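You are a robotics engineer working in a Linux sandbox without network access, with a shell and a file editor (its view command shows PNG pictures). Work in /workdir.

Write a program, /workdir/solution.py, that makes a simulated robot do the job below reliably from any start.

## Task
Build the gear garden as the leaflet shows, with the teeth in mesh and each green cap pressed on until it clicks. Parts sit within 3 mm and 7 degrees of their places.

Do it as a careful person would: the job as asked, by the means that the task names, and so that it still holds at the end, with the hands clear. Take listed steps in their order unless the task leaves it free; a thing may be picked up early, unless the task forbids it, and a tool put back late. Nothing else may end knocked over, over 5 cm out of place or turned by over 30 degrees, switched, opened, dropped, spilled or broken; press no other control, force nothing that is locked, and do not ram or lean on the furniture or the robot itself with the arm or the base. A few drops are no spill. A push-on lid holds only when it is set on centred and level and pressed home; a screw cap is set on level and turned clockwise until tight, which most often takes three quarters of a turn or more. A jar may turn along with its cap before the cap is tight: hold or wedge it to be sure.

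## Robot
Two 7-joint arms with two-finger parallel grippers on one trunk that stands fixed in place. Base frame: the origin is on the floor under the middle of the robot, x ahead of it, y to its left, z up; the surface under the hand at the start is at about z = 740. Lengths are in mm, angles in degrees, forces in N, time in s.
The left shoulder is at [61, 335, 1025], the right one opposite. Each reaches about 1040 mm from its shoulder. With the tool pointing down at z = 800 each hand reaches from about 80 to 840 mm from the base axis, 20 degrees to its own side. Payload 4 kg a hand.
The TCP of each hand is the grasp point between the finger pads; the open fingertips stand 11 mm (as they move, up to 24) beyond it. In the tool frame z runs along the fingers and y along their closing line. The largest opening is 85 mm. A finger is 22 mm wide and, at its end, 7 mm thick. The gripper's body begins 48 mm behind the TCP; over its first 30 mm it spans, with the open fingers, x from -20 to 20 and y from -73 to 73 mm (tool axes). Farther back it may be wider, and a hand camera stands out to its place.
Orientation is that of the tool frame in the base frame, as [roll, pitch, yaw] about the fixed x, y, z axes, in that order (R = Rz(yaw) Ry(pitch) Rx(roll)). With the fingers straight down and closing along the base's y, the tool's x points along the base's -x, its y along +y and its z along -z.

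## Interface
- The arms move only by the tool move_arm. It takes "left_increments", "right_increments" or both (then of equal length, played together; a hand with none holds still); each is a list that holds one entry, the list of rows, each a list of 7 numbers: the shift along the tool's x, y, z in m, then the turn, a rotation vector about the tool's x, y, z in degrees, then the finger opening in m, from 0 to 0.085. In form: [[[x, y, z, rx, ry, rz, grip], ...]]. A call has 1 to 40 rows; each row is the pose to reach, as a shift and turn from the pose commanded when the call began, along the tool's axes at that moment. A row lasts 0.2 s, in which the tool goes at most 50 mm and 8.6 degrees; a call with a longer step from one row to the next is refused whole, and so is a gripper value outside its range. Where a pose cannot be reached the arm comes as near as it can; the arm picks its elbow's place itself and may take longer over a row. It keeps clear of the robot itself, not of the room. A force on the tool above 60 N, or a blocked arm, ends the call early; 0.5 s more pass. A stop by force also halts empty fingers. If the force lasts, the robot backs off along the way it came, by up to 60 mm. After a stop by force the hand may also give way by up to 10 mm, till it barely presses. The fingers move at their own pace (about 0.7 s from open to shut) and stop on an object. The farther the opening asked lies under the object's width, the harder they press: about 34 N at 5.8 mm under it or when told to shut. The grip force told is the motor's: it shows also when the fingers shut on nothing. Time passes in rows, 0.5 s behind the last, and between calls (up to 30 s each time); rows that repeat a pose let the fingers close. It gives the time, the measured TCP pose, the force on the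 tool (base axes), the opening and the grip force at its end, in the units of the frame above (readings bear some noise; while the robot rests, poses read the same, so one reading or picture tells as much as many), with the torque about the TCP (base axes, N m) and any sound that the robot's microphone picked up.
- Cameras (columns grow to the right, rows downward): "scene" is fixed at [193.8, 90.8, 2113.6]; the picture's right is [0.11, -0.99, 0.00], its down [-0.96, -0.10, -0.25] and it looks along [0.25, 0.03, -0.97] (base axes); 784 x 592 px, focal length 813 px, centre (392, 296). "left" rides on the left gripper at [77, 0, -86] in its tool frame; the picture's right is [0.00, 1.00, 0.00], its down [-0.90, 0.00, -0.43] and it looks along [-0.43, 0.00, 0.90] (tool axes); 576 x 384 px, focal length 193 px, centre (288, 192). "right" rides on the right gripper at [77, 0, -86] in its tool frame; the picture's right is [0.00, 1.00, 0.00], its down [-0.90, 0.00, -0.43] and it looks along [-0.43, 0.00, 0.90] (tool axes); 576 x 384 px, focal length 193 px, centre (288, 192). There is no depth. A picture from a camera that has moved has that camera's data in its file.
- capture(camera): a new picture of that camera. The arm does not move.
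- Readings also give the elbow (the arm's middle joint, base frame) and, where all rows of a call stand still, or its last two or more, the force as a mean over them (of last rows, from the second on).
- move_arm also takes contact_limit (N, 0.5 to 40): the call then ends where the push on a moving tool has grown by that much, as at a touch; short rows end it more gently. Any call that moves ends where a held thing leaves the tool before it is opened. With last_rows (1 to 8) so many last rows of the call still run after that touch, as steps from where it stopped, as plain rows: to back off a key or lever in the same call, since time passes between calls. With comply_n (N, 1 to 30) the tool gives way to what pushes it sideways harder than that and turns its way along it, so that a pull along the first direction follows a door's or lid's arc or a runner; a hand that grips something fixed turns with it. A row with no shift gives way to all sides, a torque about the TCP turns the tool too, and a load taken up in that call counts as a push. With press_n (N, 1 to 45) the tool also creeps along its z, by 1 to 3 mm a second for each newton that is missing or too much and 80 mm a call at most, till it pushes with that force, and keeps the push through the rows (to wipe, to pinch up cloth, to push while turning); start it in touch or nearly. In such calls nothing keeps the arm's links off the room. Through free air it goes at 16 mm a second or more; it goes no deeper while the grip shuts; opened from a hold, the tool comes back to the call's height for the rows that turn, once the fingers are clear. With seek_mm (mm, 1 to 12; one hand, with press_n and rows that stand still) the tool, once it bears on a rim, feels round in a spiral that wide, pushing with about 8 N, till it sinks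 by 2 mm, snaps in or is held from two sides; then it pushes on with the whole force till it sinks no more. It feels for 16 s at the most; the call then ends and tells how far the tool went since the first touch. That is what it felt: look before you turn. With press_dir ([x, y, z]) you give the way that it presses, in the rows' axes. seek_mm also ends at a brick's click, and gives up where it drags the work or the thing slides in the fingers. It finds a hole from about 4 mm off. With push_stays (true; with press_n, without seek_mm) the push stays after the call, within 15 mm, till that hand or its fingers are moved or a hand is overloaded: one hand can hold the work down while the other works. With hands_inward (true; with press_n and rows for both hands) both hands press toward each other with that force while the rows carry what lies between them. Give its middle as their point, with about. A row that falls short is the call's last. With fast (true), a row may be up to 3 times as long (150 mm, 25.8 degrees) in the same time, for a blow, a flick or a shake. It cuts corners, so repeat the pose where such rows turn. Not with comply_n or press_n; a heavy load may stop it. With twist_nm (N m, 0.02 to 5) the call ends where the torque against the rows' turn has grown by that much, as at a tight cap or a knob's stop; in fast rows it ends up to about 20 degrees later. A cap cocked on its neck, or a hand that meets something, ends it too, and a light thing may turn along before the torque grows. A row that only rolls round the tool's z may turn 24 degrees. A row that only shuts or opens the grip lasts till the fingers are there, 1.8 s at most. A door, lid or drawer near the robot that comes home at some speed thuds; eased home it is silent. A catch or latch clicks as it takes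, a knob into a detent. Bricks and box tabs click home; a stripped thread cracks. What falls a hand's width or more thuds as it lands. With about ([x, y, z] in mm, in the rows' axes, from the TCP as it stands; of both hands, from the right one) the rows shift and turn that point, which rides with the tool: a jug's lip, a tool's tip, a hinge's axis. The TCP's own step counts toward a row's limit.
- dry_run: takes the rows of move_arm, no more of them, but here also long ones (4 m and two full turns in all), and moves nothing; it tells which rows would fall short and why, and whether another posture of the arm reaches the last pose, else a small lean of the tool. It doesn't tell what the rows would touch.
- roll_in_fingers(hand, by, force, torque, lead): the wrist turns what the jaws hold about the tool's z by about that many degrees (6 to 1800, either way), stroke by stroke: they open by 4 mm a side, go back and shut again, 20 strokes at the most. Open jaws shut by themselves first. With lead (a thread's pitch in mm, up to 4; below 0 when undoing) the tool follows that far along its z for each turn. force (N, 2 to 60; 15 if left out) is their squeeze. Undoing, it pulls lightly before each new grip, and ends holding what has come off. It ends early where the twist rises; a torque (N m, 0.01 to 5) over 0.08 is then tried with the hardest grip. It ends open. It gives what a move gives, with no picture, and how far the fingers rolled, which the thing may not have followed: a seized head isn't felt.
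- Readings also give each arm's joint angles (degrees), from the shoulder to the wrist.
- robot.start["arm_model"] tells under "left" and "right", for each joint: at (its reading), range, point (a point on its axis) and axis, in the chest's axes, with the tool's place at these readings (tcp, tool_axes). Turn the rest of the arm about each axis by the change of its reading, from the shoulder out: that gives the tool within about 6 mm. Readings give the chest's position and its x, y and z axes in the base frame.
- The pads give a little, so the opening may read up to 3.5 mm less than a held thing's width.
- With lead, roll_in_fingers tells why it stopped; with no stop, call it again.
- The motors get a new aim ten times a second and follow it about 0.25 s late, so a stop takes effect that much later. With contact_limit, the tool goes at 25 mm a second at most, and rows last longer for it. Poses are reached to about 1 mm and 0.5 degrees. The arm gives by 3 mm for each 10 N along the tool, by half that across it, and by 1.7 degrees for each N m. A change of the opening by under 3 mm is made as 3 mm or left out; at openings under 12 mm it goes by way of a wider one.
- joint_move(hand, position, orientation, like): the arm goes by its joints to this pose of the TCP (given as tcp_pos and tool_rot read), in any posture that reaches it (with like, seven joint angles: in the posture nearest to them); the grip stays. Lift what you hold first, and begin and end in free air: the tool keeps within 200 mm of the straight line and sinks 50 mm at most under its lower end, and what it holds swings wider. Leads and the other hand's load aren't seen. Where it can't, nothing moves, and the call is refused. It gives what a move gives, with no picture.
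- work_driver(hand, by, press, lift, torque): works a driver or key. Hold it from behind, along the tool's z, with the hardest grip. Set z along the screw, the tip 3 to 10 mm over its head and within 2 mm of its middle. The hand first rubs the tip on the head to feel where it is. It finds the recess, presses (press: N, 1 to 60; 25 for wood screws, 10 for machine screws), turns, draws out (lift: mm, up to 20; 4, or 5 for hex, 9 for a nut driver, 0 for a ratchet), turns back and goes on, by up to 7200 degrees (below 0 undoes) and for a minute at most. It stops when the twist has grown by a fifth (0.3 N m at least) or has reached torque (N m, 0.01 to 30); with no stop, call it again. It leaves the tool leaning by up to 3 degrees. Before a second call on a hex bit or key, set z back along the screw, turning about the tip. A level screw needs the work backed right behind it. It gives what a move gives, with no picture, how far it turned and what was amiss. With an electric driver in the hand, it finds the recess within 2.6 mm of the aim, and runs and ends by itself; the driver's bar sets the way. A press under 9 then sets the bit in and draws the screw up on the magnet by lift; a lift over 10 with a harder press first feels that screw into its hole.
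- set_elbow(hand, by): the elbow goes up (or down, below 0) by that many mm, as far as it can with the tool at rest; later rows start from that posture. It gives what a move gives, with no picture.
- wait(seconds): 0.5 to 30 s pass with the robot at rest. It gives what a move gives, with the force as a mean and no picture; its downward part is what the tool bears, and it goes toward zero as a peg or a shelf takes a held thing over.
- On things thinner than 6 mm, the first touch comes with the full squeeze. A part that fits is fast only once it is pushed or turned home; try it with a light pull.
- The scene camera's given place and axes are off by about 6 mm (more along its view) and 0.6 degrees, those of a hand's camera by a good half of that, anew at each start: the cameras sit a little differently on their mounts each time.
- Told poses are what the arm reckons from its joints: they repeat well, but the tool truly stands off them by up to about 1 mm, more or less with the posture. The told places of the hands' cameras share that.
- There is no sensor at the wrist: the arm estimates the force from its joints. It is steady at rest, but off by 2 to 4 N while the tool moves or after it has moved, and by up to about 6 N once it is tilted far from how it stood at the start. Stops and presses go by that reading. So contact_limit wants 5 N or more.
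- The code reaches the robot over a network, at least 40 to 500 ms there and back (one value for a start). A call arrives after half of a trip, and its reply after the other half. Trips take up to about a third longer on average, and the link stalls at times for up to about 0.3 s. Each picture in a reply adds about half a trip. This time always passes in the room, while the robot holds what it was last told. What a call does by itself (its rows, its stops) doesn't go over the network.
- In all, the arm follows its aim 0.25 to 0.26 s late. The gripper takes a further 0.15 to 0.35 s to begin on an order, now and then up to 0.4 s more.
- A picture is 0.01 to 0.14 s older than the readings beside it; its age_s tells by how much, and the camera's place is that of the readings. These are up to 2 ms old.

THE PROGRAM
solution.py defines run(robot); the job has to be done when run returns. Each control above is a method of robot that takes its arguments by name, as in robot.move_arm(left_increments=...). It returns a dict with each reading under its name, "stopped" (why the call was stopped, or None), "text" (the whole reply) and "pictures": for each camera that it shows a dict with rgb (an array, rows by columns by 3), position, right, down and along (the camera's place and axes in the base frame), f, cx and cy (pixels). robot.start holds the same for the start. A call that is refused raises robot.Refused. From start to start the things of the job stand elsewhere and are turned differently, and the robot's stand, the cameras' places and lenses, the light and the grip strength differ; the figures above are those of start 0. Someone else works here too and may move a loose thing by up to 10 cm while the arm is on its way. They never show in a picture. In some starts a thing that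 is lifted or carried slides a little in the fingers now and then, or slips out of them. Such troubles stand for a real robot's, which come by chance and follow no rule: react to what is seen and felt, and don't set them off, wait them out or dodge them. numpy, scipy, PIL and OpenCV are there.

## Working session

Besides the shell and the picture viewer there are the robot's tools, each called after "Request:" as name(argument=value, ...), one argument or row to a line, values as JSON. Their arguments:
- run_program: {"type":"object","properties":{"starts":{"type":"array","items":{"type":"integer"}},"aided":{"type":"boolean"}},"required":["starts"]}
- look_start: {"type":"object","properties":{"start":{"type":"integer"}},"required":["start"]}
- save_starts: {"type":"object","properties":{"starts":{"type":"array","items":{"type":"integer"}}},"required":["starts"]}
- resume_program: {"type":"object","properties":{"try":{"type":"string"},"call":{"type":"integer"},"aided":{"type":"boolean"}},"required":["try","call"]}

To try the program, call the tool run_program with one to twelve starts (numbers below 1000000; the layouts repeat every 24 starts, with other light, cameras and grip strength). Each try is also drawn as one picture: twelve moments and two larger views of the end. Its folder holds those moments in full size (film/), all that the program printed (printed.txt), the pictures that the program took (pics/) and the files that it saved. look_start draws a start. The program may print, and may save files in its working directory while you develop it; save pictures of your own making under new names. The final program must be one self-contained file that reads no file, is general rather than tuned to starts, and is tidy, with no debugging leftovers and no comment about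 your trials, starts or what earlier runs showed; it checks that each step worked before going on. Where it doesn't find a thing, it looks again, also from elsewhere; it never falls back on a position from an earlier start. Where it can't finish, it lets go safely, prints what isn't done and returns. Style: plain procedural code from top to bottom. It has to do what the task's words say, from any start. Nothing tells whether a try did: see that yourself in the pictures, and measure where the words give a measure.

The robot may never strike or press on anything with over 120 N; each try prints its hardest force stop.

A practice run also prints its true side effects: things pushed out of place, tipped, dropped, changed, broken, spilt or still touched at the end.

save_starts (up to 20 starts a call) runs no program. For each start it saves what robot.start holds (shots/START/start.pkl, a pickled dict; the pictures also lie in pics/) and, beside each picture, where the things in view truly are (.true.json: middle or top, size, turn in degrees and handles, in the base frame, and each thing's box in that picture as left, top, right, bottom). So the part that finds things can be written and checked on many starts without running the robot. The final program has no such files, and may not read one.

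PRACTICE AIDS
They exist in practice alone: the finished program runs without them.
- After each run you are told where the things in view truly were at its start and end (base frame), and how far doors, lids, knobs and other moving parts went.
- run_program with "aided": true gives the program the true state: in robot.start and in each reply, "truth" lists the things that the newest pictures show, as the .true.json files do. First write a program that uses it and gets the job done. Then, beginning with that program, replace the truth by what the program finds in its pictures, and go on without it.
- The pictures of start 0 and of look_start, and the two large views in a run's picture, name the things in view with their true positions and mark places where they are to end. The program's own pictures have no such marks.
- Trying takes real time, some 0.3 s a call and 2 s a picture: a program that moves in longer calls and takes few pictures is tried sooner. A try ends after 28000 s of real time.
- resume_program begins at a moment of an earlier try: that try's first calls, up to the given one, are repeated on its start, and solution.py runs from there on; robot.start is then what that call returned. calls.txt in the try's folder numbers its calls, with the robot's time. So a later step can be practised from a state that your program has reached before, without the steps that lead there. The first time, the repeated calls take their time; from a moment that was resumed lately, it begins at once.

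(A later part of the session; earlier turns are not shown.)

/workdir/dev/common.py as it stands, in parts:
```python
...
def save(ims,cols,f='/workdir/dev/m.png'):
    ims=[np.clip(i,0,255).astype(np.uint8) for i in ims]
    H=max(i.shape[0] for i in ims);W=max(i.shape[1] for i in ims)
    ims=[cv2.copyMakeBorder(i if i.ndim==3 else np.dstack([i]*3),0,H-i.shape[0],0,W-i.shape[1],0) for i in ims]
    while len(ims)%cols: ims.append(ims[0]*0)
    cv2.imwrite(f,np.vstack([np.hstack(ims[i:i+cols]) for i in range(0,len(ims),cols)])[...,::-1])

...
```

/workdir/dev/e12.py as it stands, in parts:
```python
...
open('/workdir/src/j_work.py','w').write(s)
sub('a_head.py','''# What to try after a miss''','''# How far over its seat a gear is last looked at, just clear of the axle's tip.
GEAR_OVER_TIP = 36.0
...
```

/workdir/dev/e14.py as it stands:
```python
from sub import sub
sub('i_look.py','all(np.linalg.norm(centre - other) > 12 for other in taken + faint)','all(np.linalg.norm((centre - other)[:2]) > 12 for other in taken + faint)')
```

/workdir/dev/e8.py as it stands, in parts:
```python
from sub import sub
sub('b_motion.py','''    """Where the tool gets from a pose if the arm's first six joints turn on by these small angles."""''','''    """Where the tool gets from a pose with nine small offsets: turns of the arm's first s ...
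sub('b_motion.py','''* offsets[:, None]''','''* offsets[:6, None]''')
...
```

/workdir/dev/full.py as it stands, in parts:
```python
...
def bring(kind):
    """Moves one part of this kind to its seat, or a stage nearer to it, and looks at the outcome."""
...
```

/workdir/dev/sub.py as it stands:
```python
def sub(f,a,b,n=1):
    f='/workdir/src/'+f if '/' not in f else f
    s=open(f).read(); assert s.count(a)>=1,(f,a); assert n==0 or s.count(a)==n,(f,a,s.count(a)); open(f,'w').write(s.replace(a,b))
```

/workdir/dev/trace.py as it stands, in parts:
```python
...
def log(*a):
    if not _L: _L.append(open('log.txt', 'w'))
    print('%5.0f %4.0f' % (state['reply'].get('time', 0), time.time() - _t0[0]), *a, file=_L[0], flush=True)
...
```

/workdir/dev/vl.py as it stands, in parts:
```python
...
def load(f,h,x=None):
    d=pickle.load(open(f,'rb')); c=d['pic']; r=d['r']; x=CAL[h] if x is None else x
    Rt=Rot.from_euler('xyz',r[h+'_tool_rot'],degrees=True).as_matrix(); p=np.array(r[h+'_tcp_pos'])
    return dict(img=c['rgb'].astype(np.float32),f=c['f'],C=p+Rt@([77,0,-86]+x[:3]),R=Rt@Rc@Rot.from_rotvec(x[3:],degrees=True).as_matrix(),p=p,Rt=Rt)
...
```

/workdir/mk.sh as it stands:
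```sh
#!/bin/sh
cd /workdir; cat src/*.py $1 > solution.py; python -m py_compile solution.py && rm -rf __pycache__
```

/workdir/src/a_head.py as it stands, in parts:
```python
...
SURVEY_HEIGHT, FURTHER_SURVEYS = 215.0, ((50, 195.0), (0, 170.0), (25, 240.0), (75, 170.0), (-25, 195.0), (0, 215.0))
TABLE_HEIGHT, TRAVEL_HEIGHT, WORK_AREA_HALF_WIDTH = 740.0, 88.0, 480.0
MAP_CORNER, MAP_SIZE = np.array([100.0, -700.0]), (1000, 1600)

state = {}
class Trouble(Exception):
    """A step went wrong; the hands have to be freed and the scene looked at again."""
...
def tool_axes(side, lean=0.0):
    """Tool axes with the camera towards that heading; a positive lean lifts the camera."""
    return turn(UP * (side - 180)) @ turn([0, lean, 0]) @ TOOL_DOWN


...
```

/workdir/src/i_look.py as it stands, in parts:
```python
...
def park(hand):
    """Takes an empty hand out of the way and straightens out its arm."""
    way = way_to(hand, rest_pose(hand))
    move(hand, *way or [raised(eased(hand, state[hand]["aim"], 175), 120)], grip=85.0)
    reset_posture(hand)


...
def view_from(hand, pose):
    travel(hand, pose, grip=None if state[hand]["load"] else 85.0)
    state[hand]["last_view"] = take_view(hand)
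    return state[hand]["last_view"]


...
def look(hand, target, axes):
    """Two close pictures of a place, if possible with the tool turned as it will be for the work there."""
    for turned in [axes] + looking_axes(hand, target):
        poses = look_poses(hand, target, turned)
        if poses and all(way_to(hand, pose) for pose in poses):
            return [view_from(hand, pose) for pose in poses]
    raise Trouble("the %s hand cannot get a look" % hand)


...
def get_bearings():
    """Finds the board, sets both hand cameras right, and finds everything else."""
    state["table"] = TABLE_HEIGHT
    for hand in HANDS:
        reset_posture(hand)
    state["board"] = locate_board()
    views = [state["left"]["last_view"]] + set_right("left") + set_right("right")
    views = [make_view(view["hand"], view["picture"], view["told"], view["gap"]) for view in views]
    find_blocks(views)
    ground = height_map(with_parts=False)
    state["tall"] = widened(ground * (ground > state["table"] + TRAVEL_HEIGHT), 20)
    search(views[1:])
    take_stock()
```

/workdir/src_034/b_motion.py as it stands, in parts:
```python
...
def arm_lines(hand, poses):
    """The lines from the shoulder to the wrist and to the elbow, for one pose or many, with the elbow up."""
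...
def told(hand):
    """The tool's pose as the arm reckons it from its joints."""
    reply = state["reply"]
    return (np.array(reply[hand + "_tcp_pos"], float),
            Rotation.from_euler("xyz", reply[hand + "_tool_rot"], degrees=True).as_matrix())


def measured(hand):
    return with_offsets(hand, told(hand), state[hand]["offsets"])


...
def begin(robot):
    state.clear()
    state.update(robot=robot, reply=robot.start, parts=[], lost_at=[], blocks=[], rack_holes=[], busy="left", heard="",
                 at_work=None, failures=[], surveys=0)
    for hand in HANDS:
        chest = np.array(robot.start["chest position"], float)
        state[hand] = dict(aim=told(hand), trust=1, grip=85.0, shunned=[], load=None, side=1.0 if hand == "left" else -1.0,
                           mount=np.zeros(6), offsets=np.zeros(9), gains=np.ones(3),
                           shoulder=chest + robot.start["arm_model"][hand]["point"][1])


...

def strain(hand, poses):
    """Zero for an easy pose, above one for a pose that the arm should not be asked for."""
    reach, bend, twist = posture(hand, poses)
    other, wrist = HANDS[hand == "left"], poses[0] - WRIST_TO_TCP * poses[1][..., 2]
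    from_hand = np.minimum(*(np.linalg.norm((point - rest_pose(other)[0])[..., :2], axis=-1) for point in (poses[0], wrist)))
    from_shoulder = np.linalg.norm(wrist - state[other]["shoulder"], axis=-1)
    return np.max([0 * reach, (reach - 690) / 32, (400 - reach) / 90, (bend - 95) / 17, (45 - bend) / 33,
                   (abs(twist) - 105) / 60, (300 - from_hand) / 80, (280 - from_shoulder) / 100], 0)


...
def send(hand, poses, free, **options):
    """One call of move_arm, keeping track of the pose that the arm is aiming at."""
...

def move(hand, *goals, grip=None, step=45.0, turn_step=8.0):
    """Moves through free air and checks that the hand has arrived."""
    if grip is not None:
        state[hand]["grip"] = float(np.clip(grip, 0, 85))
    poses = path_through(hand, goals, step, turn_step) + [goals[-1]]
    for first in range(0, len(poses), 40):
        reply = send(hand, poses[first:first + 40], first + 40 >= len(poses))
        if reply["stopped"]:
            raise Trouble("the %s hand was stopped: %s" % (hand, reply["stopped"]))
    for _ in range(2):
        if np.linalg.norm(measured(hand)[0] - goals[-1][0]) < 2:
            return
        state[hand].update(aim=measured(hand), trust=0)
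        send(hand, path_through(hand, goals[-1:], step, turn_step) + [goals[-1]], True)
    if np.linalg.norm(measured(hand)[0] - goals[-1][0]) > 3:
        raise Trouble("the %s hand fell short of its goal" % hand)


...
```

```bash
cd /workdir/dev; cat > t90.py <<'E'
import pickle,glob,numpy as np
from scipy.spatial.transform import Rotation as Ro
np.set_printoptions(precision=0,suppress=True,linewidth=200)
def fk(m,q,chest):
    P=np.array(m['point'],float);A=np.array(m['axis'],float)
    for i in range(7):
        R=Ro.from_rotvec(A[i]/np.linalg.norm(A[i])*(q[i]-m['at'][i]),degrees=True).as_matrix()
        P[i+1:]=P[i]+(P[i+1:]-P[i])@R.T; A[i+1:]=A[i+1:]@R.T
    return P+chest
if __name__=='__main__':
  for f in sorted(glob.glob('/workdir/runs/0[34]*/trace.pkl')):
    if not any(r in f for r in ('030','031','033','034','040')): continue
    d=pickle.load(open(f,'rb')); s=d['start']; out=[]
    if 'arm_model' not in s or not d['views'] or 'joints' not in d['views'][0]: continue
    by=d['arms']['left']['board'][0][1]
    for h,sg in (('left',1),('right',-1)):
        E=np.array([fk(s['arm_model'][h],v['joints'],s['chest position'])[[3,5]] for v in d['views'] if v['hand']==h])
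        i=np.argmax(sg*E[:,0,1]); j=np.argmax(sg*E[:,1,1])
        out+=[h[0],'elbow',E[i,0],'wrist',E[j,1]]
    print(f.split('/')[-2],round(by),*out)
    if '148' in f:
        for n in range(39,49):
            v=d['views'][n]; P=fk(s['arm_model'][v['hand']],v['joints'],s['chest position']); print('   ',n+1,v['hand'],v['time'],v['tool'][0],P[3],P[5],np.array(v['joints']))
E
timeout 600 python t90.py
```

```text
033_start104 165 l elbow [ 134.  555. 1372.] wrist [ 279.  696. 1162.] r elbow [ 234. -483. 1376.] wrist [ 366. -410. 1162.]
033_start109 214 l elbow [ 140.  530. 1386.] wrist [ 570.  602. 1162.] r elbow [ 261. -459. 1372.] wrist [ 628. -383. 1141.]
033_start111 166 l elbow [ 134.  552. 1374.] wrist [ 277.  695. 1161.] r elbow [ 232. -476. 1380.] wrist [ 363. -409. 1163.]
033_start112 165 l elbow [ 133.  550. 1376.] wrist [ 339.  654. 1162.] r elbow [ 233. -476. 1379.] wrist [ 761. -389. 1161.]
033_start116 116 l elbow [ 142.  534. 1384.] wrist [ 351.  613. 1163.] r elbow [ 336. -499. 1294.] wrist [ 413. -409. 1162.]
033_start117 166 l elbow [ 133.  553. 1374.] wrist [ 339.  658. 1161.] r elbow [ 233. -473. 1381.] wrist [ 429. -359. 1164.]
033_start118 166 l elbow [ 341.  634. 1099.] wrist [ 277.  694. 1161.] r elbow [ 176. -479. 1401.] wrist [ 365. -409. 1159.]
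033_start119 165 l elbow [ 133.  555. 1373.] wrist [ 341.  658. 1161.] r elbow [ 231. -472. 1382.] wrist [ 427. -360. 1163.]
034_start120 165 l elbow [ 135.  552. 1374.] wrist [ 341.  658. 1162.] r elbow [ 233. -475. 1380.] wrist [ 428. -359. 1162.]
034_start121 165 l elbow [ 129.  553. 1375.] wrist [ 334.  659. 1162.] r elbow [ 231. -471. 1383.] wrist [ 727. -359. 1162.]
034_start123 167 l elbow [ 138.  555. 1372.] wrist [ 347.  662. 1162.] r elbow [ 233. -474. 1380.] wrist [ 429. -358. 1163.]
034_start124 166 l elbow [ 157.  553. 1368.] wrist [ 247.  712. 1158.] r elbow [ 251. -496. 1361.] wrist [ 484. -434. 1158.]
034_start125 165 l elbow [ 164.  576. 1350.] wrist [ 248.  714. 1159.] r elbow [ 255. -485. 1364.] wrist [ 350. -434. 1159.]
034_start127 165 l elbow [ 136.  550. 1375.] wrist [ 342.  653. 1162.] r elbow [ 232. -475. 1381.] wrist [ 427. -361. 1162.]
034_start128 166 l elbow [ 137.  551. 1374.] wrist [ 343.  656. 1162.] r elbow [ 234. -472. 1381.] wrist [ 429. -358. 1162.]
034_start129 265 l elbow [ 134.  543. 1380.] wrist [ 416.  664. 1162.] r elbow [ 294. -442. 1356.] wrist [ 456. -256. 1162.]
040_start130 116 l elbow [ 139.  537. 1383.] wrist [ 349.  614. 1162.] r elbow [ 371. -482. 1265.] wrist [ 414. -409. 1164.]
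040_start131 166 l elbow [ 135.  554. 1373.] wrist [ 343.  657. 1161.] r elbow [ 233. -472. 1382.] wrist [ 429. -358. 1163.]
040_start134 165 l elbow [ 133.  554. 1373.] wrist [ 341.  660. 1163.] r elbow [ 233. -477. 1379.] wrist [ 428. -359. 1162.]
040_start138 166 l elbow [ 286.  555. 1299.] wrist [ 340.  654. 1162.] r elbow [ 302. -598. 1241.] wrist [ 479. -408. 1071.]
040_start139 116 l elbow [ 163.  559. 1362.] wrist [ 351.  615. 1162.] r elbow [ 207. -476. 1391.] wrist [ 414. -407. 1164.]
040_start148 166 l elbow [ 133.  552. 1375.] wrist [ 338.  657. 1161.] r elbow [ 347. -601. 1173.] wrist [ 633. -556. 1051.]
    40 right 131.1 [ 516. -255.  858.] [ 260. -331. 1395.] [ 463. -264. 1163.] [  1.  29. -11. 110.  10.  32.  -8.]
    41 right 133.2 [ 697. -249.  856.] [ 337. -325. 1341.] [ 568. -267. 1136.] [ 2. 41. -8. 90. 11. 24. -8.]
    42 right 167.2 [ 577. -222.  854.] [ 355. -574. 1200.] [ 606. -419. 1091.] [-38.  66. -62.  81.  17.  59.  87.]
    43 right 181.0 [ 535. -351.  854.] [ 311. -557. 1274.] [ 567. -547. 1091.] [-41.  54. -33.  82. -10.  68. 120.]
    44 right 183.0 [ 576. -223.  854.] [ 361. -495. 1269.] [ 608. -420. 1090.] [-28.  55. -34.  81. -13.  60. 110.]
    45 right 204.7 [ 628. -155.  853.] [ 347. -185. 1296.] [ 632. -183. 1161.] [ 28.  50.  28.  71. -28.  66. -78.]
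    46 right 206.5 [ 507. -174.  854.] [ 271. -197. 1364.] [ 511. -202. 1162.] [ 34.  36.  28.  99. -27.  52. -75.]
    47 right 226.4 [ 582. -264.  788.] [ 379. -536. 1206.] [ 616. -480. 1007.] [-32.  65. -33.  77. -14.  61. 119.]
    48 right 238.3 [609.  62. 870.] [ 160.  -14. 1283.] [ 357.   62. 1050.] [74. 52. 34. 98. 82. 19. 45.]
    49 right 239.9 [569.  62. 870.] [ 134.  -16. 1295.] [ 318.   61. 1052.] [ 78.  50.  34. 103.  83.  21.  41.]
040_start149 165 l elbow [ 134.  555. 1373.] wrist [ 341.  661. 1162.] r elbow [ 341. -624. 1133.] wrist [ 728. -573. 1052.]
040_start152 166 l elbow [ 137.  553. 1373.] wrist [ 344.  660. 1162.] r elbow [ 234. -475. 1380.] wrist [ 428. -359. 1162.]
```

View /workdir/runs/040_start148/film/00_0s.png

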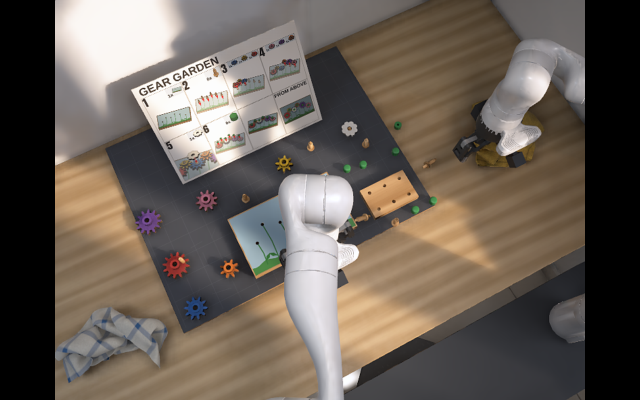

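```bash
cd /workdir/dev; rm -f m.png; cat > t91.py <<'E'
import pickle,numpy as np,cv2
from common import save
ims=[]
for s in (0,4,9,10,13,19):
    st=pickle.load(open(f'/workdir/shots/{s}/start.pkl','rb')); p=st['pictures']['scene']
    ys=np.arange(1100,-1000,-3.5); xs=np.arange(1100,0,-3.5)
    X,Y=np.meshgrid(xs,ys,indexing='ij'); P=np.stack([X,Y,np.full(X.shape,740.)],-1)-p['position']
    u=P@np.array(p['right'])/(P@np.array(p['along']))*p['f']+p['cx']; v=P@np.array(p['down'])/(P@np.array(p['along']))*p['f']+p['cy']
    im=cv2.remap(np.asarray(p['rgb'],np.uint8),u.astype(np.float32),v.astype(np.float32),cv2.INTER_LINEAR).copy()
    for y in (-900,-800,-700,-600,600,700,800,900):
        c=int((1100-y)/3.5); cv2.line(im,(c,0),(c,20),(255,0,0),1); cv2.putText(im,str(abs(y)//100),(c-4,32),0,.4,(255,0,0),1)
    cv2.putText(im,str(s),(5,300),0,.8,(255,255,0),2)
    ims.append(im)
save(ims,2)
E
timeout 200 python t91.py
```

```text
(no output)
```

View /workdir/dev/m.png

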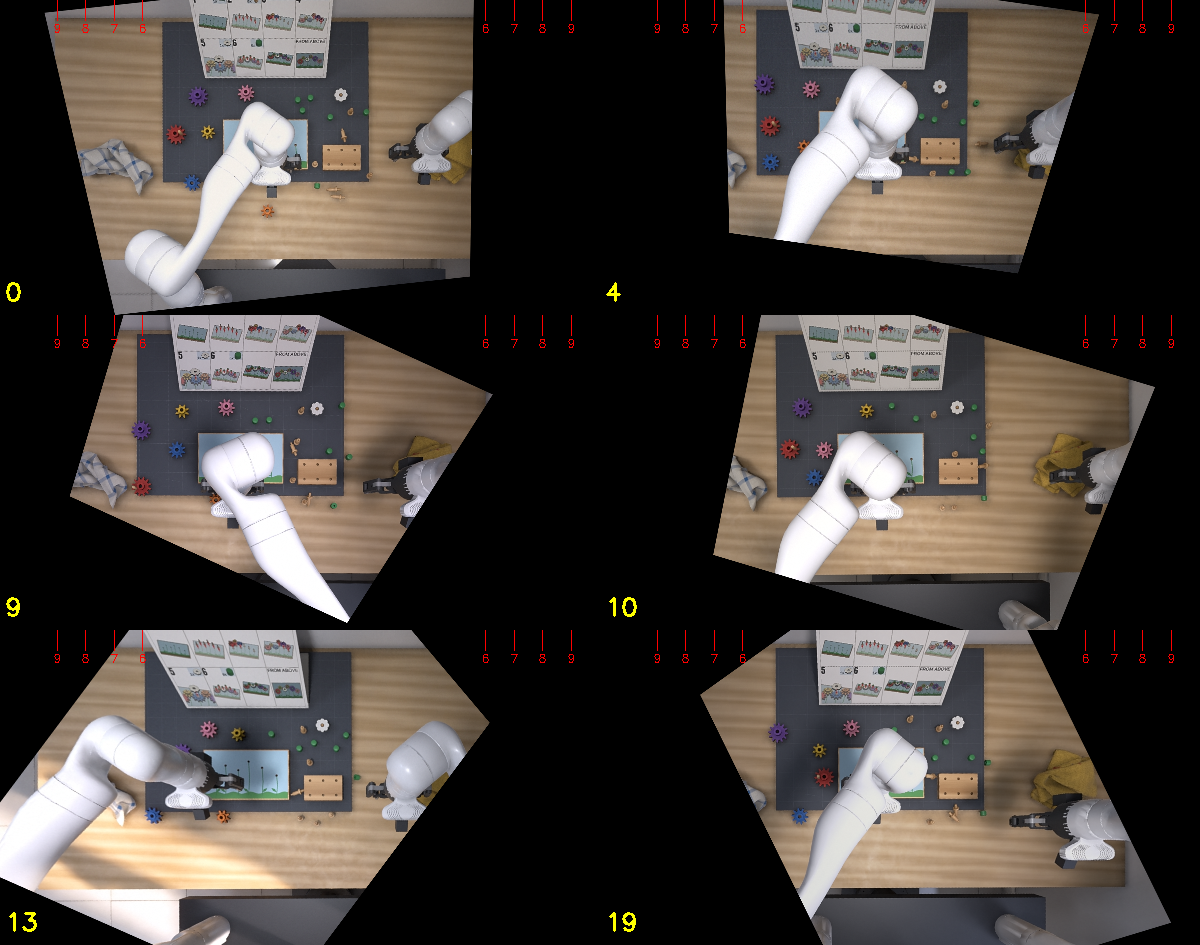

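```bash
cd /workdir/dev; cat mkresume.py; cat sub.py; ls *.py | tr '\n' ' '
```

```text
"mkresume.py RUN VIEW EXP : solution.py that takes up the state of a traced run at that view and calls EXP's experiment()"
import sys,pickle,glob,base64,zlib
run,n,exp=sys.argv[1],int(sys.argv[2]),sys.argv[3]
d=pickle.load(open(glob.glob('/workdir/runs/%s*/trace.pkl'%run)[0],'rb')); v=d['views'][n-1]
blob=base64.b64encode(zlib.compress(pickle.dumps(dict(start=d['start'],arms=d['arms'],blocks=d['blocks'],parts=v['parts'],load=v['load'],hand=v['hand'])))).decode()
src=''.join(open(f).read() for f in sorted(glob.glob('/workdir/src/*.py')))+open('/workdir/dev/trace.py').read()
src+='''
import base64,zlib,types
def _run(robot):
    d=pickle.loads(zlib.decompress(base64.b64decode(%r)))
    begin(types.SimpleNamespace(start=d['start'])); state['robot']=robot
    state['reply']=robot.wait(seconds=0.5)
    state.update(parts=d['parts'],blocks=d['blocks'],busy=d['hand'],board=d['arms']['left']['board']); state['table']=state['board'][0][2]-31
    ground=height_map(with_parts=False); state['tall']=widened(ground*(ground>state['table']+TRAVEL_HEIGHT),20)
    for h in HANDS:
        state[h].update({k:d['arms'][h][k] for k in ('mount','offsets','gains')}); state[h].update(aim=measured(h),trust=0,grip=85.0 if gap_of(h)>80 else gap_of(h))
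        state[h]['last_view']=take_view(h)
    if d['load']:
        h=d['hand']; l=d['load']; at=compose(measured(h),invert(l['grasp']))
        part=min(loose(l['kind']),key=lambda p:np.linalg.norm(p['pose'][0]-at[0]))
        state[h].update(grip=HOLD[l['kind']][1],load=dict(l,part=part,taken=dict(pose=compose(part['pose'],l['grasp']),opening=l['width']+10)))
    experiment()
def truth(kind,hand='left'):
    take_view(hand); return [(t['centre'],t['tilt'],t['yaw']) for t in _T['t'] if _kind(t)==kind]
'''%blob+open(exp).read()
open('/workdir/solution.py','w').write(src)
def sub(f,a,b,n=1):
    f='/workdir/src/'+f if '/' not in f else f
    s=open(f).read(); assert s.count(a)>=1,(f,a); assert n==0 or s.count(a)==n,(f,a,s.count(a)); open(f,'w').write(s.replace(a,b))
common.py crop.py e1.py e10.py e11.py e12.py e13.py e14.py e2.py e3.py e4.py e5.py e6.py e7.py e8.py e9.py exp5.py full.py lib0.py mkresume.py mont.py sheet.py sub.py t1.py t10.py t11.py t12.py t13.py t14.py t15.py t16.py t17.py t18.py t19.py t2.py t20.py t21.py t22.py t23.py t24.py t25.py t26.py t27.py t28.py t3.py t30.py t31.py t32.py t33.py t4.py t40.py t41.py t42.py t43.py t44.py t45.py t46.py t47.py t48.py t49.py t5.py t50.py t51.py t52.py t53.py t54.py t55.py t6.py t60.py t61.py t62.py t63.py t64.py t65.py t66.py t67.py t68.py t69.py t7.py t70.py t71.py t72.py t73.py t74.py t75.py t76.py t77.py t78.py t79.py t8.py t80.py t81.py t82.py t83.py t84.py t85.py t86.py t87.py t88.py t89.py t9.py t90.py t91.py trace.py truth.py vl.py x1.py x2.py x4.py 
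```

```bash
cd /workdir/dev; cp -r ../src ../src_040; python - <<'E'
from sub import sub
sub('a_head.py','''TABLE_HEIGHT, TRAVEL_HEIGHT, WORK_AREA_HALF_WIDTH = 740.0, 88.0, 480.0
''','''TABLE_HEIGHT, TRAVEL_HEIGHT = 740.0, 88.0
# How far to either side of the board the parts are looked for, and how far out wrists and elbows may go.
WORK_AREA_HALF_WIDTH, ARM_ROOM_HALF_WIDTH = 480.0, 780.0
''')
sub('b_motion.py','''at_work=None, failures=[], surveys=0)''','''at_work=None, failures=[], surveys=0, table=TABLE_HEIGHT, board=(np.zeros(3), np.eye(3)))''')
sub('i_look.py','''    state["table"] = TABLE_HEIGHT
''','')
sub('b_motion.py','''def strain(hand, poses):
''','''def side_room(hand, points):
    """How much farther out to the side these points of an arm may go."""
    return ARM_ROOM_HALF_WIDTH - state[hand]["side"] * (np.asarray(points)[..., 1] - state["board"][0][1])


def strain(hand, poses):
''')
sub('b_motion.py','''(abs(twist) - 105) / 60, (300 - from_hand) / 80, (280 - from_shoulder) / 100], 0)''','''(abs(twist) - 105) / 60, (300 - from_hand) / 80, (280 - from_shoulder) / 100,
                   (180 - side_room(hand, wrist)) / 140], 0)''')
sub('b_motion.py','''def move(hand, *goals''','''def tuck_elbow(hand):
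    """Lifts an elbow that has sunk far out to the side, where there may be a wall; gives the room that it has left."""
    elbow = state["reply"][hand + "_elbow"]
    sunk = (state[hand]["shoulder"] + arm_lines(hand, told(hand))[1])[2] - elbow[2]
    if side_room(hand, elbow) < 100 and sunk > 25:
        try:
            state["reply"] = state["robot"].set_elbow(hand=hand, by=float(sunk - 10))
        except state["robot"].Refused as refusal:
            raise Trouble("the %s elbow could not be lifted: %s" % (hand, refusal))
    return side_room(hand, state["reply"][hand + "_elbow"])


def move(hand, *goals''')
sub('b_motion.py','''    for first in range(0, len(poses), 40):
        reply = send(hand, poses[first:first + 40], first + 40 >= len(poses))
        if reply["stopped"]:
''','''    while poses:
        count = int(np.clip(tuck_elbow(hand) / 30, 3, 40))
        reply, poses = send(hand, poses[:count], count >= len(poses)), poses[count:]
        if reply["stopped"]:
''')
E
cat > x6.py <<'E'
_te=tuck_elbow
def tuck_elbow(hand):
    a=np.array(state['reply'][hand+'_elbow']); p=told(hand); r0=state['reply']; r=_te(hand)
    log('elbow',a,'->',np.array(state['reply'][hand+'_elbow']),'room %.0f'%r, p[0], (told(hand)[0]-p[0], state['reply']['text'][-300:].replace('\n',' | '), state['reply']['stopped']) if state['reply'] is not r0 else '')
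    return r
def experiment():
    for p in ([577,-222,854],[535,-351,854],[576,-223,854]):
        pose=(np.array(p,float),tool_axes(99,45)); log('goal',p,strain('right',pose))
        view_from('right',pose); log('there',measured('right')[0],np.array(state['reply']['right_elbow']),state['reply']['right_joint angles'])
    park('right')
    bring('axle')
    park(state['busy'])
E
python mkresume.py 040_start148 41 x6.py; sed -n 152p ../runs/040_start148/calls.txt
```

```text
152 133.3 s capture
```

Request:
resume_program(
  try="040_start148",
  call=152,
  aided=true,
)

```text
start 148: the program ran to its end; ended at 222 s after 127 calls; force stops 0; side effects: none; picture: runs/041_start148/film.png
truly, at the start (base frame, mm): wooden axle middle [522.0, -3.0, 763.0], turned 108.0 degrees; red gear middle [631.0, 475.0, 770.0], turned -90.0 degrees; wooden axle middle [472.0, -72.0, 774.0], turned 149.0 degrees; yellow gear middle [755.0, 109.0, 761.0], turned 61.0 degrees; wooden axle middle [763.0, 25.0, 774.0], turned 151.0 degrees; blue gear middle [509.0, 473.0, 757.0], turned -8.0 degrees; wooden axle middle [709.0, 244.0, 774.0], turned 77.0 degrees; orange gear middle [561.0, 359.0, 761.0], turned 95.0 degrees; wooden axle middle [579.0, -244.0, 748.0], turned -167.0 degrees; purple gear middle [771.0, 495.0, 761.0], turned -82.0 degrees; wooden axle middle [702.0, -112.0, 774.0], turned -5.0 degrees; pink gear middle [755.0, 337.0, 761.0], turned 152.0 degrees; daisy disc middle [763.0, -95.0, 765.0], turned -90.0 degrees; axle cap middle [649.0, -176.0, 757.0], turned -155.0 degrees; axle cap middle [480.0, -193.0, 757.0], turned -97.0 degrees; axle cap middle [656.0, -79.0, 757.0], turned -51.0 degrees
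truly, at the end (base frame, mm): wooden axle middle [522.0, -3.0, 763.0], turned 108.0 degrees; red gear middle [631.0, 475.0, 770.0], turned -90.0 degrees; wooden axle middle [472.0, -72.0, 774.0], turned 149.0 degrees; yellow gear middle [755.0, 109.0, 761.0], turned 61.0 degrees; wooden axle middle [763.0, 25.0, 774.0], turned 151.0 degrees; blue gear middle [509.0, 473.0, 757.0], turned -8.0 degrees; wooden axle middle [709.0, 244.0, 774.0], turned 77.0 degrees; orange gear middle [561.0, 359.0, 761.0], turned 95.0 degrees; wooden axle middle [579.0, -244.0, 748.0], turned -167.0 degrees; purple gear middle [771.0, 495.0, 761.0], turned -82.0 degrees; wooden axle middle [702.0, -112.0, 774.0], turned -5.0 degrees; pink gear middle [755.0, 337.0, 761.0], turned 152.0 degrees; daisy disc middle [763.0, -95.0, 765.0], turned -90.0 degrees; axle cap middle [649.0, -176.0, 757.0], turned -155.0 degrees; axle cap middle [480.0, -193.0, 757.0], turned -97.0 degrees; axle cap middle [656.0, -79.0, 757.0], turned -51.0 degrees
Traceback (most recent call last):
  File "solution.py", line 2323, in run
    try: _run(robot)
         ~~~~^^^^^^^
  File "solution.py", line 2343, in _run
    experiment()
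    ~~~~~~~~~~^^
  File "solution.py", line 2356, in experiment
    bring('axle')
    ~~~~~^^^^^^^^
  File "solution.py", line 2274, in g
    try: r = f(*a, **k)
             ~^^^^^^^^^
  File "solution.py", line 2109, in bring
    plan = checked_plan(kind)
  File "solution.py", line 2274, in g
    try: r = f(*a, **k)
             ~^^^^^^^^^
  File "solution.py", line 1926, in checked_plan
    raise Trouble("no way was found to fetch the %s" % NAMES[kind])
<run_path>.Trouble: no way was found to fetch the axle
```

```bash
cd /workdir; cut -c1-330 runs/041_start148/log.txt | head -90
```

```text
  134    2 goal [577, -222, 854] 0.46782248262463594
  134    2 elbow [ 336.9 -324.1 1342.1] -> [ 336.9 -324.1 1342.1] room 290 [ 697.2 -248.8  855.3] 
  139    5 elbow [ 349.  -520.2 1265. ] -> [ 347. -444. 1310.] room 170 [ 619.2 -230.8  861.4] (array([0. , 0.2, 0. ]), ', -0.9, -1.7] | right_ft_torque: [0.09, 0.29, -0.1] | right_finger_gap: 85.1 | right_gripper_force: 0.0 | right_joint angles: [-20.6, 47.7, -26.3, 83.5, -14.3, 49.9, 78.0] | right_elbow: [347.0, -444.0, 1310.0
  142    8 elbow [ 360.  -526.1 1245. ] -> [ 370.1 -466.1 1275.2] room 148 [ 575.4 -221.   853.5] (array([ 0.6,  0. , -0.5]), '-1.0, -0.9] | right_ft_torque: [0.12, 0.13, -0.21] | right_finger_gap: 85.1 | right_gripper_force: 0.1 | right_joint angles: [-22.8, 53.8, -21.3, 81.1, -28.7, 64.4, 122.9] | right_elbow: [370.1, -466.1, 
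  143    9 there [ 577.3 -221.7  853.9] [ 370.  -467.1 1274.8] [-22.8, 53.9, -21.4, 81.1, -28.6, 64.4, 122.9]
  143    9 goal [535, -351, 854] 0.9476924607175046
  143    9 elbow [ 370.  -467.1 1274.8] -> [ 370.  -467.1 1274.8] room 147 [ 575.9 -221.1  852.9] 
  145   10 elbow [ 333.  -530.1 1276. ] -> [ 333.  -530.1 1276. ] room 84 [ 533.5 -350.9  853. ] 
  145   11 there [ 535.2 -350.9  854.2] [ 332.8 -529.1 1276. ] [-35.1, 53.7, -18.5, 80.4, -24.1, 73.7, 131.8]
  145   11 goal [576, -223, 854] 0.47033700121506095
  145   11 elbow [ 332.8 -529.1 1276. ] -> [ 332.8 -529.1 1276. ] room 85 [ 533.9 -350.1  853.3] 
  147   12 elbow [ 361.  -484.1 1275.9] -> [ 361.  -484.1 1275.9] room 130 [ 564.4 -254.1  853.6] 
  148   13 there [ 575.5 -223.   854.7] [ 370.1 -469.1 1272.9] [-23.1, 54.1, -21.9, 80.7, -27.9, 65.1, 122.4]
  148   13 elbow [ 370.1 -469.1 1272.9] -> [ 370.1 -469.1 1272.9] room 145 [ 574.1 -222.4  853.7] 
  149   14 elbow [ 318.9 -428.3 1341.1] -> [ 318.9 -428.3 1341.1] room 186 [ 542.3 -286.1  892.1] 
  151   15 elbow [ 243.8 -375.  1399.9] -> [ 243.8 -375.  1399.9] room 239 [ 495.4 -380.2  950. ] 
  155   18 elbow [ 179.9 -372.9 1425.9] -> [ 179.9 -372.9 1425.9] room 241 [ 457.5 -460.1  999.5] 
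  157   20 elbow [ 190.2 -360.  1423.9] -> [ 190.2 -360.  1423.9] room 254 [ 430.1 -303.1  930.6] 
  159   21 elbow [ 269.  -341.8 1390.2] -> [ 269.  -341.8 1390.2] room 272 [ 402.9 -146.3  861.9] 
  160   22 elbow [ 280.1 -335.8 1383.1] -> [ 280.1 -335.8 1383.1] room 278 [ 400.2 -126.6  853.3] 
  163   24 elbow [ 251.8 -264.9 1393. ] -> [ 251.8 -264.9 1393. ] room 349 [ 449.2 -110.8  854.7] 
  164   26 elbow [ 242.2 -235.  1391.8] -> [ 242.2 -235.  1391.8] room 379 [ 470.6 -103.5  854.1] 
  166   28 elbow [ 331.1 -219.  1327. ] -> [ 331.1 -219.  1327. ] room 395 [623.4 -98.1 852.9] 
  168   30 elbow [ 322.1 -263.1 1348. ] -> [ 322.1 -263.1 1348. ] room 351 [ 619.7 -198.3  854.5] 
  170   31 elbow [ 228.9 -277.  1405.9] -> [ 228.9 -277.  1405.9] room 337 [ 465.7 -202.2  853.7] 
  173   34 elbow [ 229.1 -383.2 1407.2] -> [ 229.1 -383.2 1407.2] room 231 [ 391.9 -238.8  854.7] 
  174   36 elbow [ 230.1 -391.9 1403.9] -> [ 230.1 -391.9 1403.9] room 222 [ 385.1 -242.3  854. ] 
  176   37 elbow [ 182.  -431.9 1415.1] -> [ 182.  -431.9 1415.1] room 182 [ 366.  -354.6  854.5] 
  178   39 elbow [ 206.  -375.1 1417.2] -> [ 206.  -375.1 1417.2] room 239 [ 415.4 -326.4  854.4] 
  180   41 elbow [ 225.1 -315.  1412. ] -> [ 225.1 -315.  1412. ] room 299 [ 463.8 -298.6  853.8] 
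  182   43 elbow [ 320.9 -308.1 1354. ] -> [ 320.9 -308.1 1354. ] room 306 [ 618.9 -297.7  853.6] 
  186   46 elbow [ 190.   400.9 1419.1] -> [ 190.   400.9 1419.1] room 545 [460.  520.  999.9] 
  188   48 elbow [ 336.2  453.8 1316.9] -> [ 336.2  453.8 1316.9] room 492 [624.9 600.  853.4] 
  190   50 elbow [ 248.   439.1 1385.1] -> [ 248.   439.1 1385.1] room 507 [473.5 593.4 854. ] 
  193   53 elbow [ 112.9  545.9 1382.1] -> [ 112.9  545.9 1382.1] room 400 [322.3 662.3 854.2] 
  195   56 elbow [ 120.1  507.  1401.9] -> [ 120.1  507.  1401.9] room 439 [332.3 552.1 854.4] 
  198   59 elbow [ 233.   394.9 1403. ] -> [ 233.   394.9 1403. ] room 551 [468.7 483.9 854.7] 
  200   61 elbow [ 325.9  404.  1341.9] -> [ 325.9  404.  1341.9] room 542 [622.6 488.9 854.3] 
  202   63 elbow [ 320.1  359.8 1354. ] -> [ 320.1  359.8 1354. ] room 586 [619.4 380.1 853.8] 
  204   65 elbow [ 223.1  358.1 1412.1] -> [ 223.1  358.1 1412.1] room 588 [464.2 379.5 853.9] 
  207   67 elbow [ 146.   474.1 1411. ] -> [ 146.   474.1 1411. ] room 472 [350.6 442.1 854.4] 
  209   69 elbow [ 192.8  444.9 1407.1] -> [ 192.8  444.9 1407.1] room 501 [372.6 326.7 854.4] 
  212   72 elbow [ 226.9  322.  1411. ] -> [ 226.9  322.  1411. ] room 624 [464.7 274.1 854.5] 
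  214   74 elbow [ 322.9  314.  1353. ] -> [ 322.9  314.  1353. ] room 632 [619.7 271.7 854.2] 
  216   76 elbow [ 340.   223.9 1320. ] -> [ 340.   223.9 1320. ] room 722 [624.8  70.6 854.2] 
  218   78 elbow [ 256.   239.9 1386.1] -> [ 256.   239.9 1386.1] room 706 [473.3  78.2 854.7] 
  222  117   found 0.71 red [630.9 476.  761.6] t0 h-90 err [-0.1  1.   0.6] t0 yaw 0.0
  222  117   found 0.78 yellow [755.4 109.8 761.9] t0 h16 err [0.4 0.8 0.9] t0 yaw 0.1
  222  117   found 0.77 blue [509.1 473.6 757.8] t0 h28 err [0.1 0.6 0.8] t0 yaw 0.0
  222  117   found 0.73 orange [561.1 359.6 762. ] t0 h5 err [0.1 0.6 1. ] t0 yaw -0.5
  222  117   found 0.76 purple [771.2 496.1 761.9] t0 h8 err [0.2 1.1 0.9] t0 yaw -0.2
  222  117   found 0.70 pink [755.2 337.8 762. ] t0 h8 err [0.2 0.8 1. ] t0 yaw -0.1
  222  117   found 0.91 daisy [763.8 -94.5 765.1] t0 h0 err [0.8 0.5 0.1] t0 yaw 0.0
  222  117   found 0.80 cap [ 649.8 -175.6  758.4] t0 h37 err [0.8 0.4 1.4] t0
  222  117   found 0.79 cap [656.6 -78.5 758.6] t0 h-40 err [0.6 0.5 1.6] t0
  222  117   found 0.74 cap [666.6 -34.6 758.6] t0 h-4
  222  117   found 0.73 cap [ 481.  -138.   758.1] t0 h-120
  222  117   found 0.72 cap [ 717.7 -223.2  749.6] t180 h21
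  222  117   found 0.71 cap [ 481.3 -192.9  758.2] t0 h-92 err [1.3 0.1 1.2] t0
  222  117   found 0.79 axle [763.4  25.7 775.4] t0 h-82 err [0.4 0.7 1.4] t0
  222  117   found 0.75 axle [709.2 244.8 775.4] t0 h123 err [0.2 0.8 1.4] t0
  222  117   found 0.73 axle [523.1  -2.5 764.3] t64 h88 err [1.1 0.5 1.3] t64
  222  117   found 0.70 axle [ 702.9 -111.4  775.4] t0 h-74 err [0.9 0.6 1.4] t0
  222  117   found 0.59 axle [473.  -71.7 775. ] t0 h-4 err [1.  0.3 1. ] t0
  222  117   found 0.49 axle [ 580.5 -243.7  749.5] t100 h-82 err [1.5 0.3 1.5] t99
  222  117 find_parts 24 views, to #29 missing {}
  222  117 TROUBLE in checked_plan no way was found to fetch the axle
  222  117 Traceback (most recent call last):
  File "solution.py", line 2323, in run
    try: _run(robot)
         ~~~~^^^^^^^
  File "solution.py", line 2343, in _run
    experiment()
    ~~~~~~~~~~^^
  File "solution.py", line 2356, in experiment
    bring('axle')
    ~~~~~^^^^^^^^
  File "solution.py", line 2274, in g
    try: r = f(*a, **k)
             ~^^^^^^^^^
  File "solution.py", line 2109, in bring
    plan = checked_plan(kind)
  File "solution.py", line 2274, in g
    try: r = f(*a, **k)
             ~^^^^^^^^^
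  File "solution.py", line 1926, in checked_plan
    raise Trouble("no way was found to fetch the %s" % NAMES[kind])
<run_path>.Trouble: no way was found to fetch the axle

  222  117 end
```

```bash
cd /workdir; cat src/e_shapes.py src/f_fit.py
```

```text
# ---------------------------------------------------------------- shapes

def circle(radius, z, pitch):
    angles = np.linspace(0, 2 * np.pi, max(6, int(2 * np.pi * radius / pitch)), endpoint=False)
    return np.c_[radius * np.cos(angles), radius * np.sin(angles), np.full(len(angles), float(z))]


def spread(corners, pitch):
    """Evenly spaced points along a line through the corners, with the line's direction at each."""
    steps = np.diff(corners, axis=0)
    run = np.r_[0, np.cumsum(np.linalg.norm(steps, axis=1))]
    count = max(1, round(run[-1] / pitch))
    at = (np.arange(count) + 0.5) * run[-1] / count
    index = np.searchsorted(run, at) - 1
    return corners[index] + unit(steps)[index] * (at - run[index])[:, None], unit(steps)[index]


@cache
def rim_corners(kind):
    """The closed, anticlockwise outline of a gear's or the daisy's top face."""
    count = TEETH[kind]
    if kind == "daisy":
        angles = np.radians(np.linspace(-74, 74, 9))
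        tooth = np.c_[PETAL_AT + PETAL_RADIUS * np.cos(angles), PETAL_RADIUS * np.sin(angles), np.full(9, HEIGHT[kind])]
    else:
        radius, half = MODULE * count / 2 + TOOTH_FLANK[:, 0], TOOTH_FLANK[:, 1]
        flank = np.c_[np.sqrt(radius ** 2 - half ** 2), half, np.full(len(half), GEAR_BODY)]
        root = (radius[0] + 0.3) * level(180 / count) + GEAR_BODY * UP
        tooth = np.concatenate([flank * [1, -1, 1], flank[::-1], [root]])
    corners = np.concatenate([tooth @ turn(UP * 360 * i / count).T for i in range(count)])
    return np.concatenate([corners, corners[:1]])


@cache
def flat_edges(kind):
    """Points along the painted faces' edges, with the direction of each edge; the paint lies to its left."""
    bore = circle(BORE_RADIUS, HEIGHT[kind], 2.0)
    points, along = spread(rim_corners(kind), 2.4)
    return np.concatenate([points, bore]), np.concatenate([along, unit(np.cross(bore, UP))])


@cache
def turned_edges(kind):
    """The places where a turned part can show an outline: along its sides and round its rims."""
    profile = PROFILE[kind]
    steps = np.diff(profile, axis=0)
    normals = unit(steps[:, ::-1] * [1, -1])
    sides, rims = [], []
    for i in range(len(steps)):
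        if steps[i, 1] > 1.2:
            sides += [(*point, *normals[i]) for point in spread(profile[i:i + 2], 2.0)[0]]
        if i and steps[i - 1, 0] * steps[i, 1] > steps[i - 1, 1] * steps[i, 0]:
            for point in circle(*profile[i], 1.6):
                outward = unit(point * [1, 1, 0])
                rims.append([point, np.cross(UP, outward)] + [outward * n[0] + UP * n[1] for n in normals[i - 1:i + 1]])
    return np.array(sides), np.array(rims)


def inside_part(kind, points):
    radius, z = np.hypot(points[..., 0], points[..., 1]), points[..., 2]
    if kind in PROFILE:
        profile = PROFILE[kind]
        return radius < np.interp(z, profile[:, 1] + 1e-4 * np.arange(len(profile)), profile[:, 0]) - 0.05
    inside = (radius < HUB_RADIUS + 0.8) & (z > GEAR_BODY) & (z < HEIGHT[kind])
    if kind == "red":
        inside |= (np.hypot(points[..., 0] - KNOB_AT, points[..., 1]) < KNOB_RADIUS + 0.8) & (z < KNOB_TOP)
    return inside


def outline(kind, pose, eye):
    """Points on a part's outline as seen from the eye, with the outward direction across the outline."""
    eye = (eye - pose[0]) @ pose[1]
    if kind in PROFILE:
        sides, rims = turned_edges(kind)
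        facing = np.sum(rims[:, 2:] * (eye - rims[:, :1]), -1)
        rims = rims[facing[:, 0] * facing[:, 1] < 0]
        across = unit(np.cross(rims[:, 1], eye - rims[:, 0]))
        across *= np.sign(np.sum(across * (rims[:, 2] + rims[:, 3]), 1))[:, None]
        cosine = (sides[:, 0] + sides[:, 3] / sides[:, 2] * (sides[:, 1] - eye[2])) / (np.hypot(*eye[:2]) + 1e-6)
        sides, angle = np.tile(sides[abs(cosine) < 1], (2, 1)), np.arccos(cosine[abs(cosine) < 1])
        angle = np.arctan2(eye[1], eye[0]) + np.r_[angle, -angle]
        outward = np.c_[np.cos(angle), np.sin(angle), 0 * angle]
        points = np.concatenate([rims[:, 0], outward * sides[:, :1] + UP * sides[:, 1:2]])
        across = np.concatenate([across, outward * sides[:, 2:3] + UP * sides[:, 3:]])
        reach = np.arange(-45.0, 46.0, 2.0) * (kind == "axle")
    else:
        points, along = flat_edges(kind)
        across = unit(np.cross(along, eye - points))
        reach = np.arange(1.0, 38.0, 3.0)
    rays = (points + 0.6 * across)[:, None] + unit(eye - points)[:, None] * reach[:, None]
    shown = ~inside_part(kind, rays).any(1)
    return pose[0] + points[shown] @ pose[1].T, across[shown] @ pose[1].T


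@cache
def surface(kind):
    """Points all over a part."""
    if kind in PROFILE:
        return np.concatenate([circle(r, z, 0.9) for r, z in spread(PROFILE[kind], 0.9)[0]])
    rim = spread(rim_corners(kind), 0.9)[0]
    points = [rim * [share, share, 1] for share in np.arange(1.0, 0.3, -0.03)] + [rim * [1, 1, 0], rim * [1, 1, 0.5]]
    points += [circle(r, HEIGHT[kind], 0.9) for r in np.arange(HUB_RADIUS, BORE_RADIUS, -0.8)]
    points += [circle(HUB_RADIUS, z, 0.9) for z in np.arange(GEAR_BODY, HEIGHT[kind], 2.0)]
    if kind == "red":
        points += [circle(r, z, 0.9) + [KNOB_AT, 0, 0] for r in (1, 2.2, 3.4, KNOB_RADIUS)
                   for z in np.arange(KNOB_TOP, GEAR_BODY, -2.0)]
    return np.concatenate(points)


def radius_of(kind):
    return np.linalg.norm(surface(kind)[:, :2], axis=1).max()


def centre_of(kind, pose):
    return pose[0] + pose[1][:, 2] * HEIGHT[kind] / 2


def middle_of(part):
    return centre_of(part["kind"], part["pose"])


def points_on(part, every=1):
    return part["pose"][0] + surface(part["kind"])[::every] @ part["pose"][1].T


def pose_about(kind, centre, axes):
    return centre - axes[:, 2] * HEIGHT[kind] / 2, axes


def tilt_of(pose):
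    return angle_between(pose[1][:, 2], UP)


# ---------------------------------------------------------------- what stands on the table

def map_cells(points):
    cells = np.rint(points[..., :2] - MAP_CORNER).astype(int)
    return np.clip(cells[..., 0], 0, MAP_SIZE[0] - 1), np.clip(cells[..., 1], 0, MAP_SIZE[1] - 1)


def height_map(without=(), with_parts=True):
    """The height of everything that is known, at a pitch of 1 mm."""
    heights = np.full(MAP_SIZE, state["table"], np.float32)
    for corners, top in sorted(state["blocks"], key=lambda block: block[1]):
        cv2.fillConvexPoly(heights, np.rint(corners[:, 1::-1] - MAP_CORNER[::-1]).astype(np.int32), float(top))
    for part in state["parts"] if with_parts else ():
        if not any(part is other for other in without):
            points = points_on(part)
            np.maximum.at(heights, map_cells(points), points[:, 2].astype(np.float32))
    return heights


def in_the_open(points, eye, heights):
    """Which points have nothing that is known between them and the eye."""
    rays = points[:, None] + unit(eye - points)[:, None] * np.arange(1.5, 80.0, 2.5)[:, None]
    return np.all(rays[..., 2] > heights[map_cells(rays)] - 1.5, 1)


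# ---------------------------------------------------------------- fitting a shape to pictures

def paint_image(view, kind):
    """The picture as an image in which this kind of part stands out; for turned parts it keeps three channels."""
    if view.get("paint_of") != kind:
        paint = np.array(PAINT[kind], float)
        tint = unit(paint - paint.mean())
        if kind in PROFILE:
            weights = (np.eye(3) + (2.5 if kind == "cap" else 1.0) * np.outer(tint, tint)) / 1.5
        else:
            weights = np.array([0.5, 0, 0.5]) if kind == "daisy" else 1.5 * tint
        view.update(paint_of=kind, paint=smooth(view) @ weights.astype(np.float32))
    return view["paint"]


def edge_offsets(view, kind, pose, search, heights):
    """For each visible outline point: where it is, the way across, how far off the picture's edge lies, how clear."""
    points, across = outline(kind, pose, view["at"])
    grain = np.linalg.norm(pose[0] - view["at"]) / view["f"]
    shown = in_sight(view, points + 1.2 * grain * across)
    if heights is not None:
        shown &= in_the_open(points + 0.8 * across, view["at"], heights)
    points, across = points[shown], across[shown]
    if len(points) < 8:
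        return None
    steps = np.arange(-search - 1.0, search + 1.01, 0.25)
    along = np.cross(across, unit(view["at"] - points))
    lines = points[:, None] + across[:, None] * (grain * steps)[:, None]
    image = paint_image(view, kind)
    left, right = (sample(image, project(view, lines + side * grain * along[:, None])) for side in (-0.6, 0.6))
    profile = (left + right) / 2
    slope, skew = profile[:, :-6] - profile[:, 6:], 1.25 * (left - right)[:, 3:-3]
    if kind in PROFILE:
        slope, skew = np.linalg.norm(slope, axis=-1), np.linalg.norm(skew, axis=-1)
    light = sample(smooth(view), project(view, points)).max(-1, keepdims=True) + 30
    contrast = np.maximum(slope - 1.2 * abs(skew), 0) / light
    clearness = contrast / (contrast + 0.04)
    is_peak = (slope[:, 1:-1] >= slope[:, :-2]) & (slope[:, 1:-1] > slope[:, 2:])
    merit = is_peak * (clearness * contrast ** 0.25)[:, 1:-1] * np.exp(-(steps[4:-4] / search) ** 2)
    rows, best = np.arange(len(points)), merit.argmax(1) + 1
    before, at, after = (slope[rows, best + i] for i in (-1, 0, 1))
    offset = steps[best + 3] + 0.125 * np.clip((after - before) / np.maximum(2 * at - before - after, 1e-6), -1, 1)
    return points, across, offset * grain, clearness[rows, best] * (merit.max(1) > 0), grain


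def fit_pose(kind, pose, views, heights, searches=(3.0, 2.0, 1.5, 1.25), leeway=(8, 8, 8, 15, 15, 15), frame=None):
    """Moves a part's outline onto the edges in the pictures. Gives the pose and how well the pictures bear it out.

    The leeway tells how far it may shift along and turn about the frame's axes."""
    frame = np.eye(3) if frame is None else frame
    stiffness = np.diag(1 / np.square(leeway))
    moved, support = np.zeros(6), 0.0
    for search in searches:
        found = [edge_offsets(view, kind, pose, search, heights) for view in views]
        found = [edges for edges in found if edges is not None]
        if not found:
            return pose, 0.0
        points, across, offset, clearness = (np.concatenate([edges[i] for edges in found]) for i in range(4))
        grain = np.concatenate([np.full(len(edges[0]), edges[4]) for edges in found])
        centre = centre_of(kind, pose)
        slopes = np.c_[across @ frame, np.radians(np.cross(points - centre, across) @ frame)]
        step = np.zeros(6)
        for width in (0.7, 0.45, 0.3):
            error = (offset - slopes @ step) / grain
            weight = clearness / (1 + (error / (width * search)) ** 2) ** 2 / grain ** 2
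            step = np.linalg.solve(slopes.T * weight @ slopes + stiffness, slopes.T * weight @ offset - stiffness @ moved)
        moved += step
        pose = pose_about(kind, centre + frame @ step[:3], turn(frame @ step[3:]) @ pose[1])
        support = float(np.mean(clearness * np.exp(-((offset - slopes @ step) / grain / 0.9) ** 2)))
    return pose, support
```

```bash
cd /workdir; ./mk.sh; python - <<'E'
import ast,re,collections
s=open('solution.py').read(); t=ast.parse(s)
names=collections.Counter(n.id for n in ast.walk(t) if isinstance(n,ast.Name) and isinstance(n.ctx,ast.Load))
for n in t.body:
    if isinstance(n,ast.Assign):
        for x in ast.walk(n.targets[0]):
            if isinstance(x,ast.Name) and not names[x.id]: print('unused const',x.id)
    if isinstance(n,ast.FunctionDef):
        if not names[n.name]: print('unused fn',n.name)
        loc={x.id for x in ast.walk(n) if isinstance(x,ast.Name) and isinstance(x.ctx,ast.Store)}|{a.arg for a in n.args.args}
        used={x.id for x in ast.walk(n) if isinstance(x,ast.Name) and isinstance(x.ctx,ast.Load)}
        if loc-used-{'_'}: print('unused local',n.name,loc-used-{'_'})
        nd=len(n.args.defaults)
        for i,a in enumerate(n.args.args[len(n.args.args)-nd:] if nd else []):
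            pos=len(n.args.args)-nd+i
            calls=[c for c in ast.walk(t) if isinstance(c,ast.Call) and isinstance(c.func,ast.Name) and c.func.id==n.name]
            if not any(len(c.args)>pos or any(isinstance(x,ast.Starred) for x in c.args) or any(k.arg==a.arg for k in c.keywords) for c in calls): print('default never overridden',n.name,a.arg)
print(max(map(len,s.splitlines())), len(s.splitlines()), sum(len(l)>130 for l in s.splitlines()))
d=collections.Counter(n.name for n in t.body if isinstance(n,ast.FunctionDef)); print([k for k in d if d[k]>1])
E
grep -n -i -E "truth|trial|start [0-9]|debug|open\(|TODO|earlier run" solution.py | cut -c1-160; python -m pyflakes solution.py 2>&1 | head
```

```text
default never overridden best_views count
135 2249 4
[]
733:def in_the_open(points, eye, heights):
760:        shown &= in_the_open(points + 0.8 * across, view["at"], heights)
969:    trials, centres_at = [], {}
1004:            trials.append((total.max() / (count + 10), pose_about(kind, centres[total.argmax()], axes)))
1007:    for _, pose in sorted(trials, key=lambda trial: -trial[0]):
1040:        in_sight(view, points) & in_the_open(points, view["at"], heights)] for view in views]
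python3.13: No module named pyflakes
```

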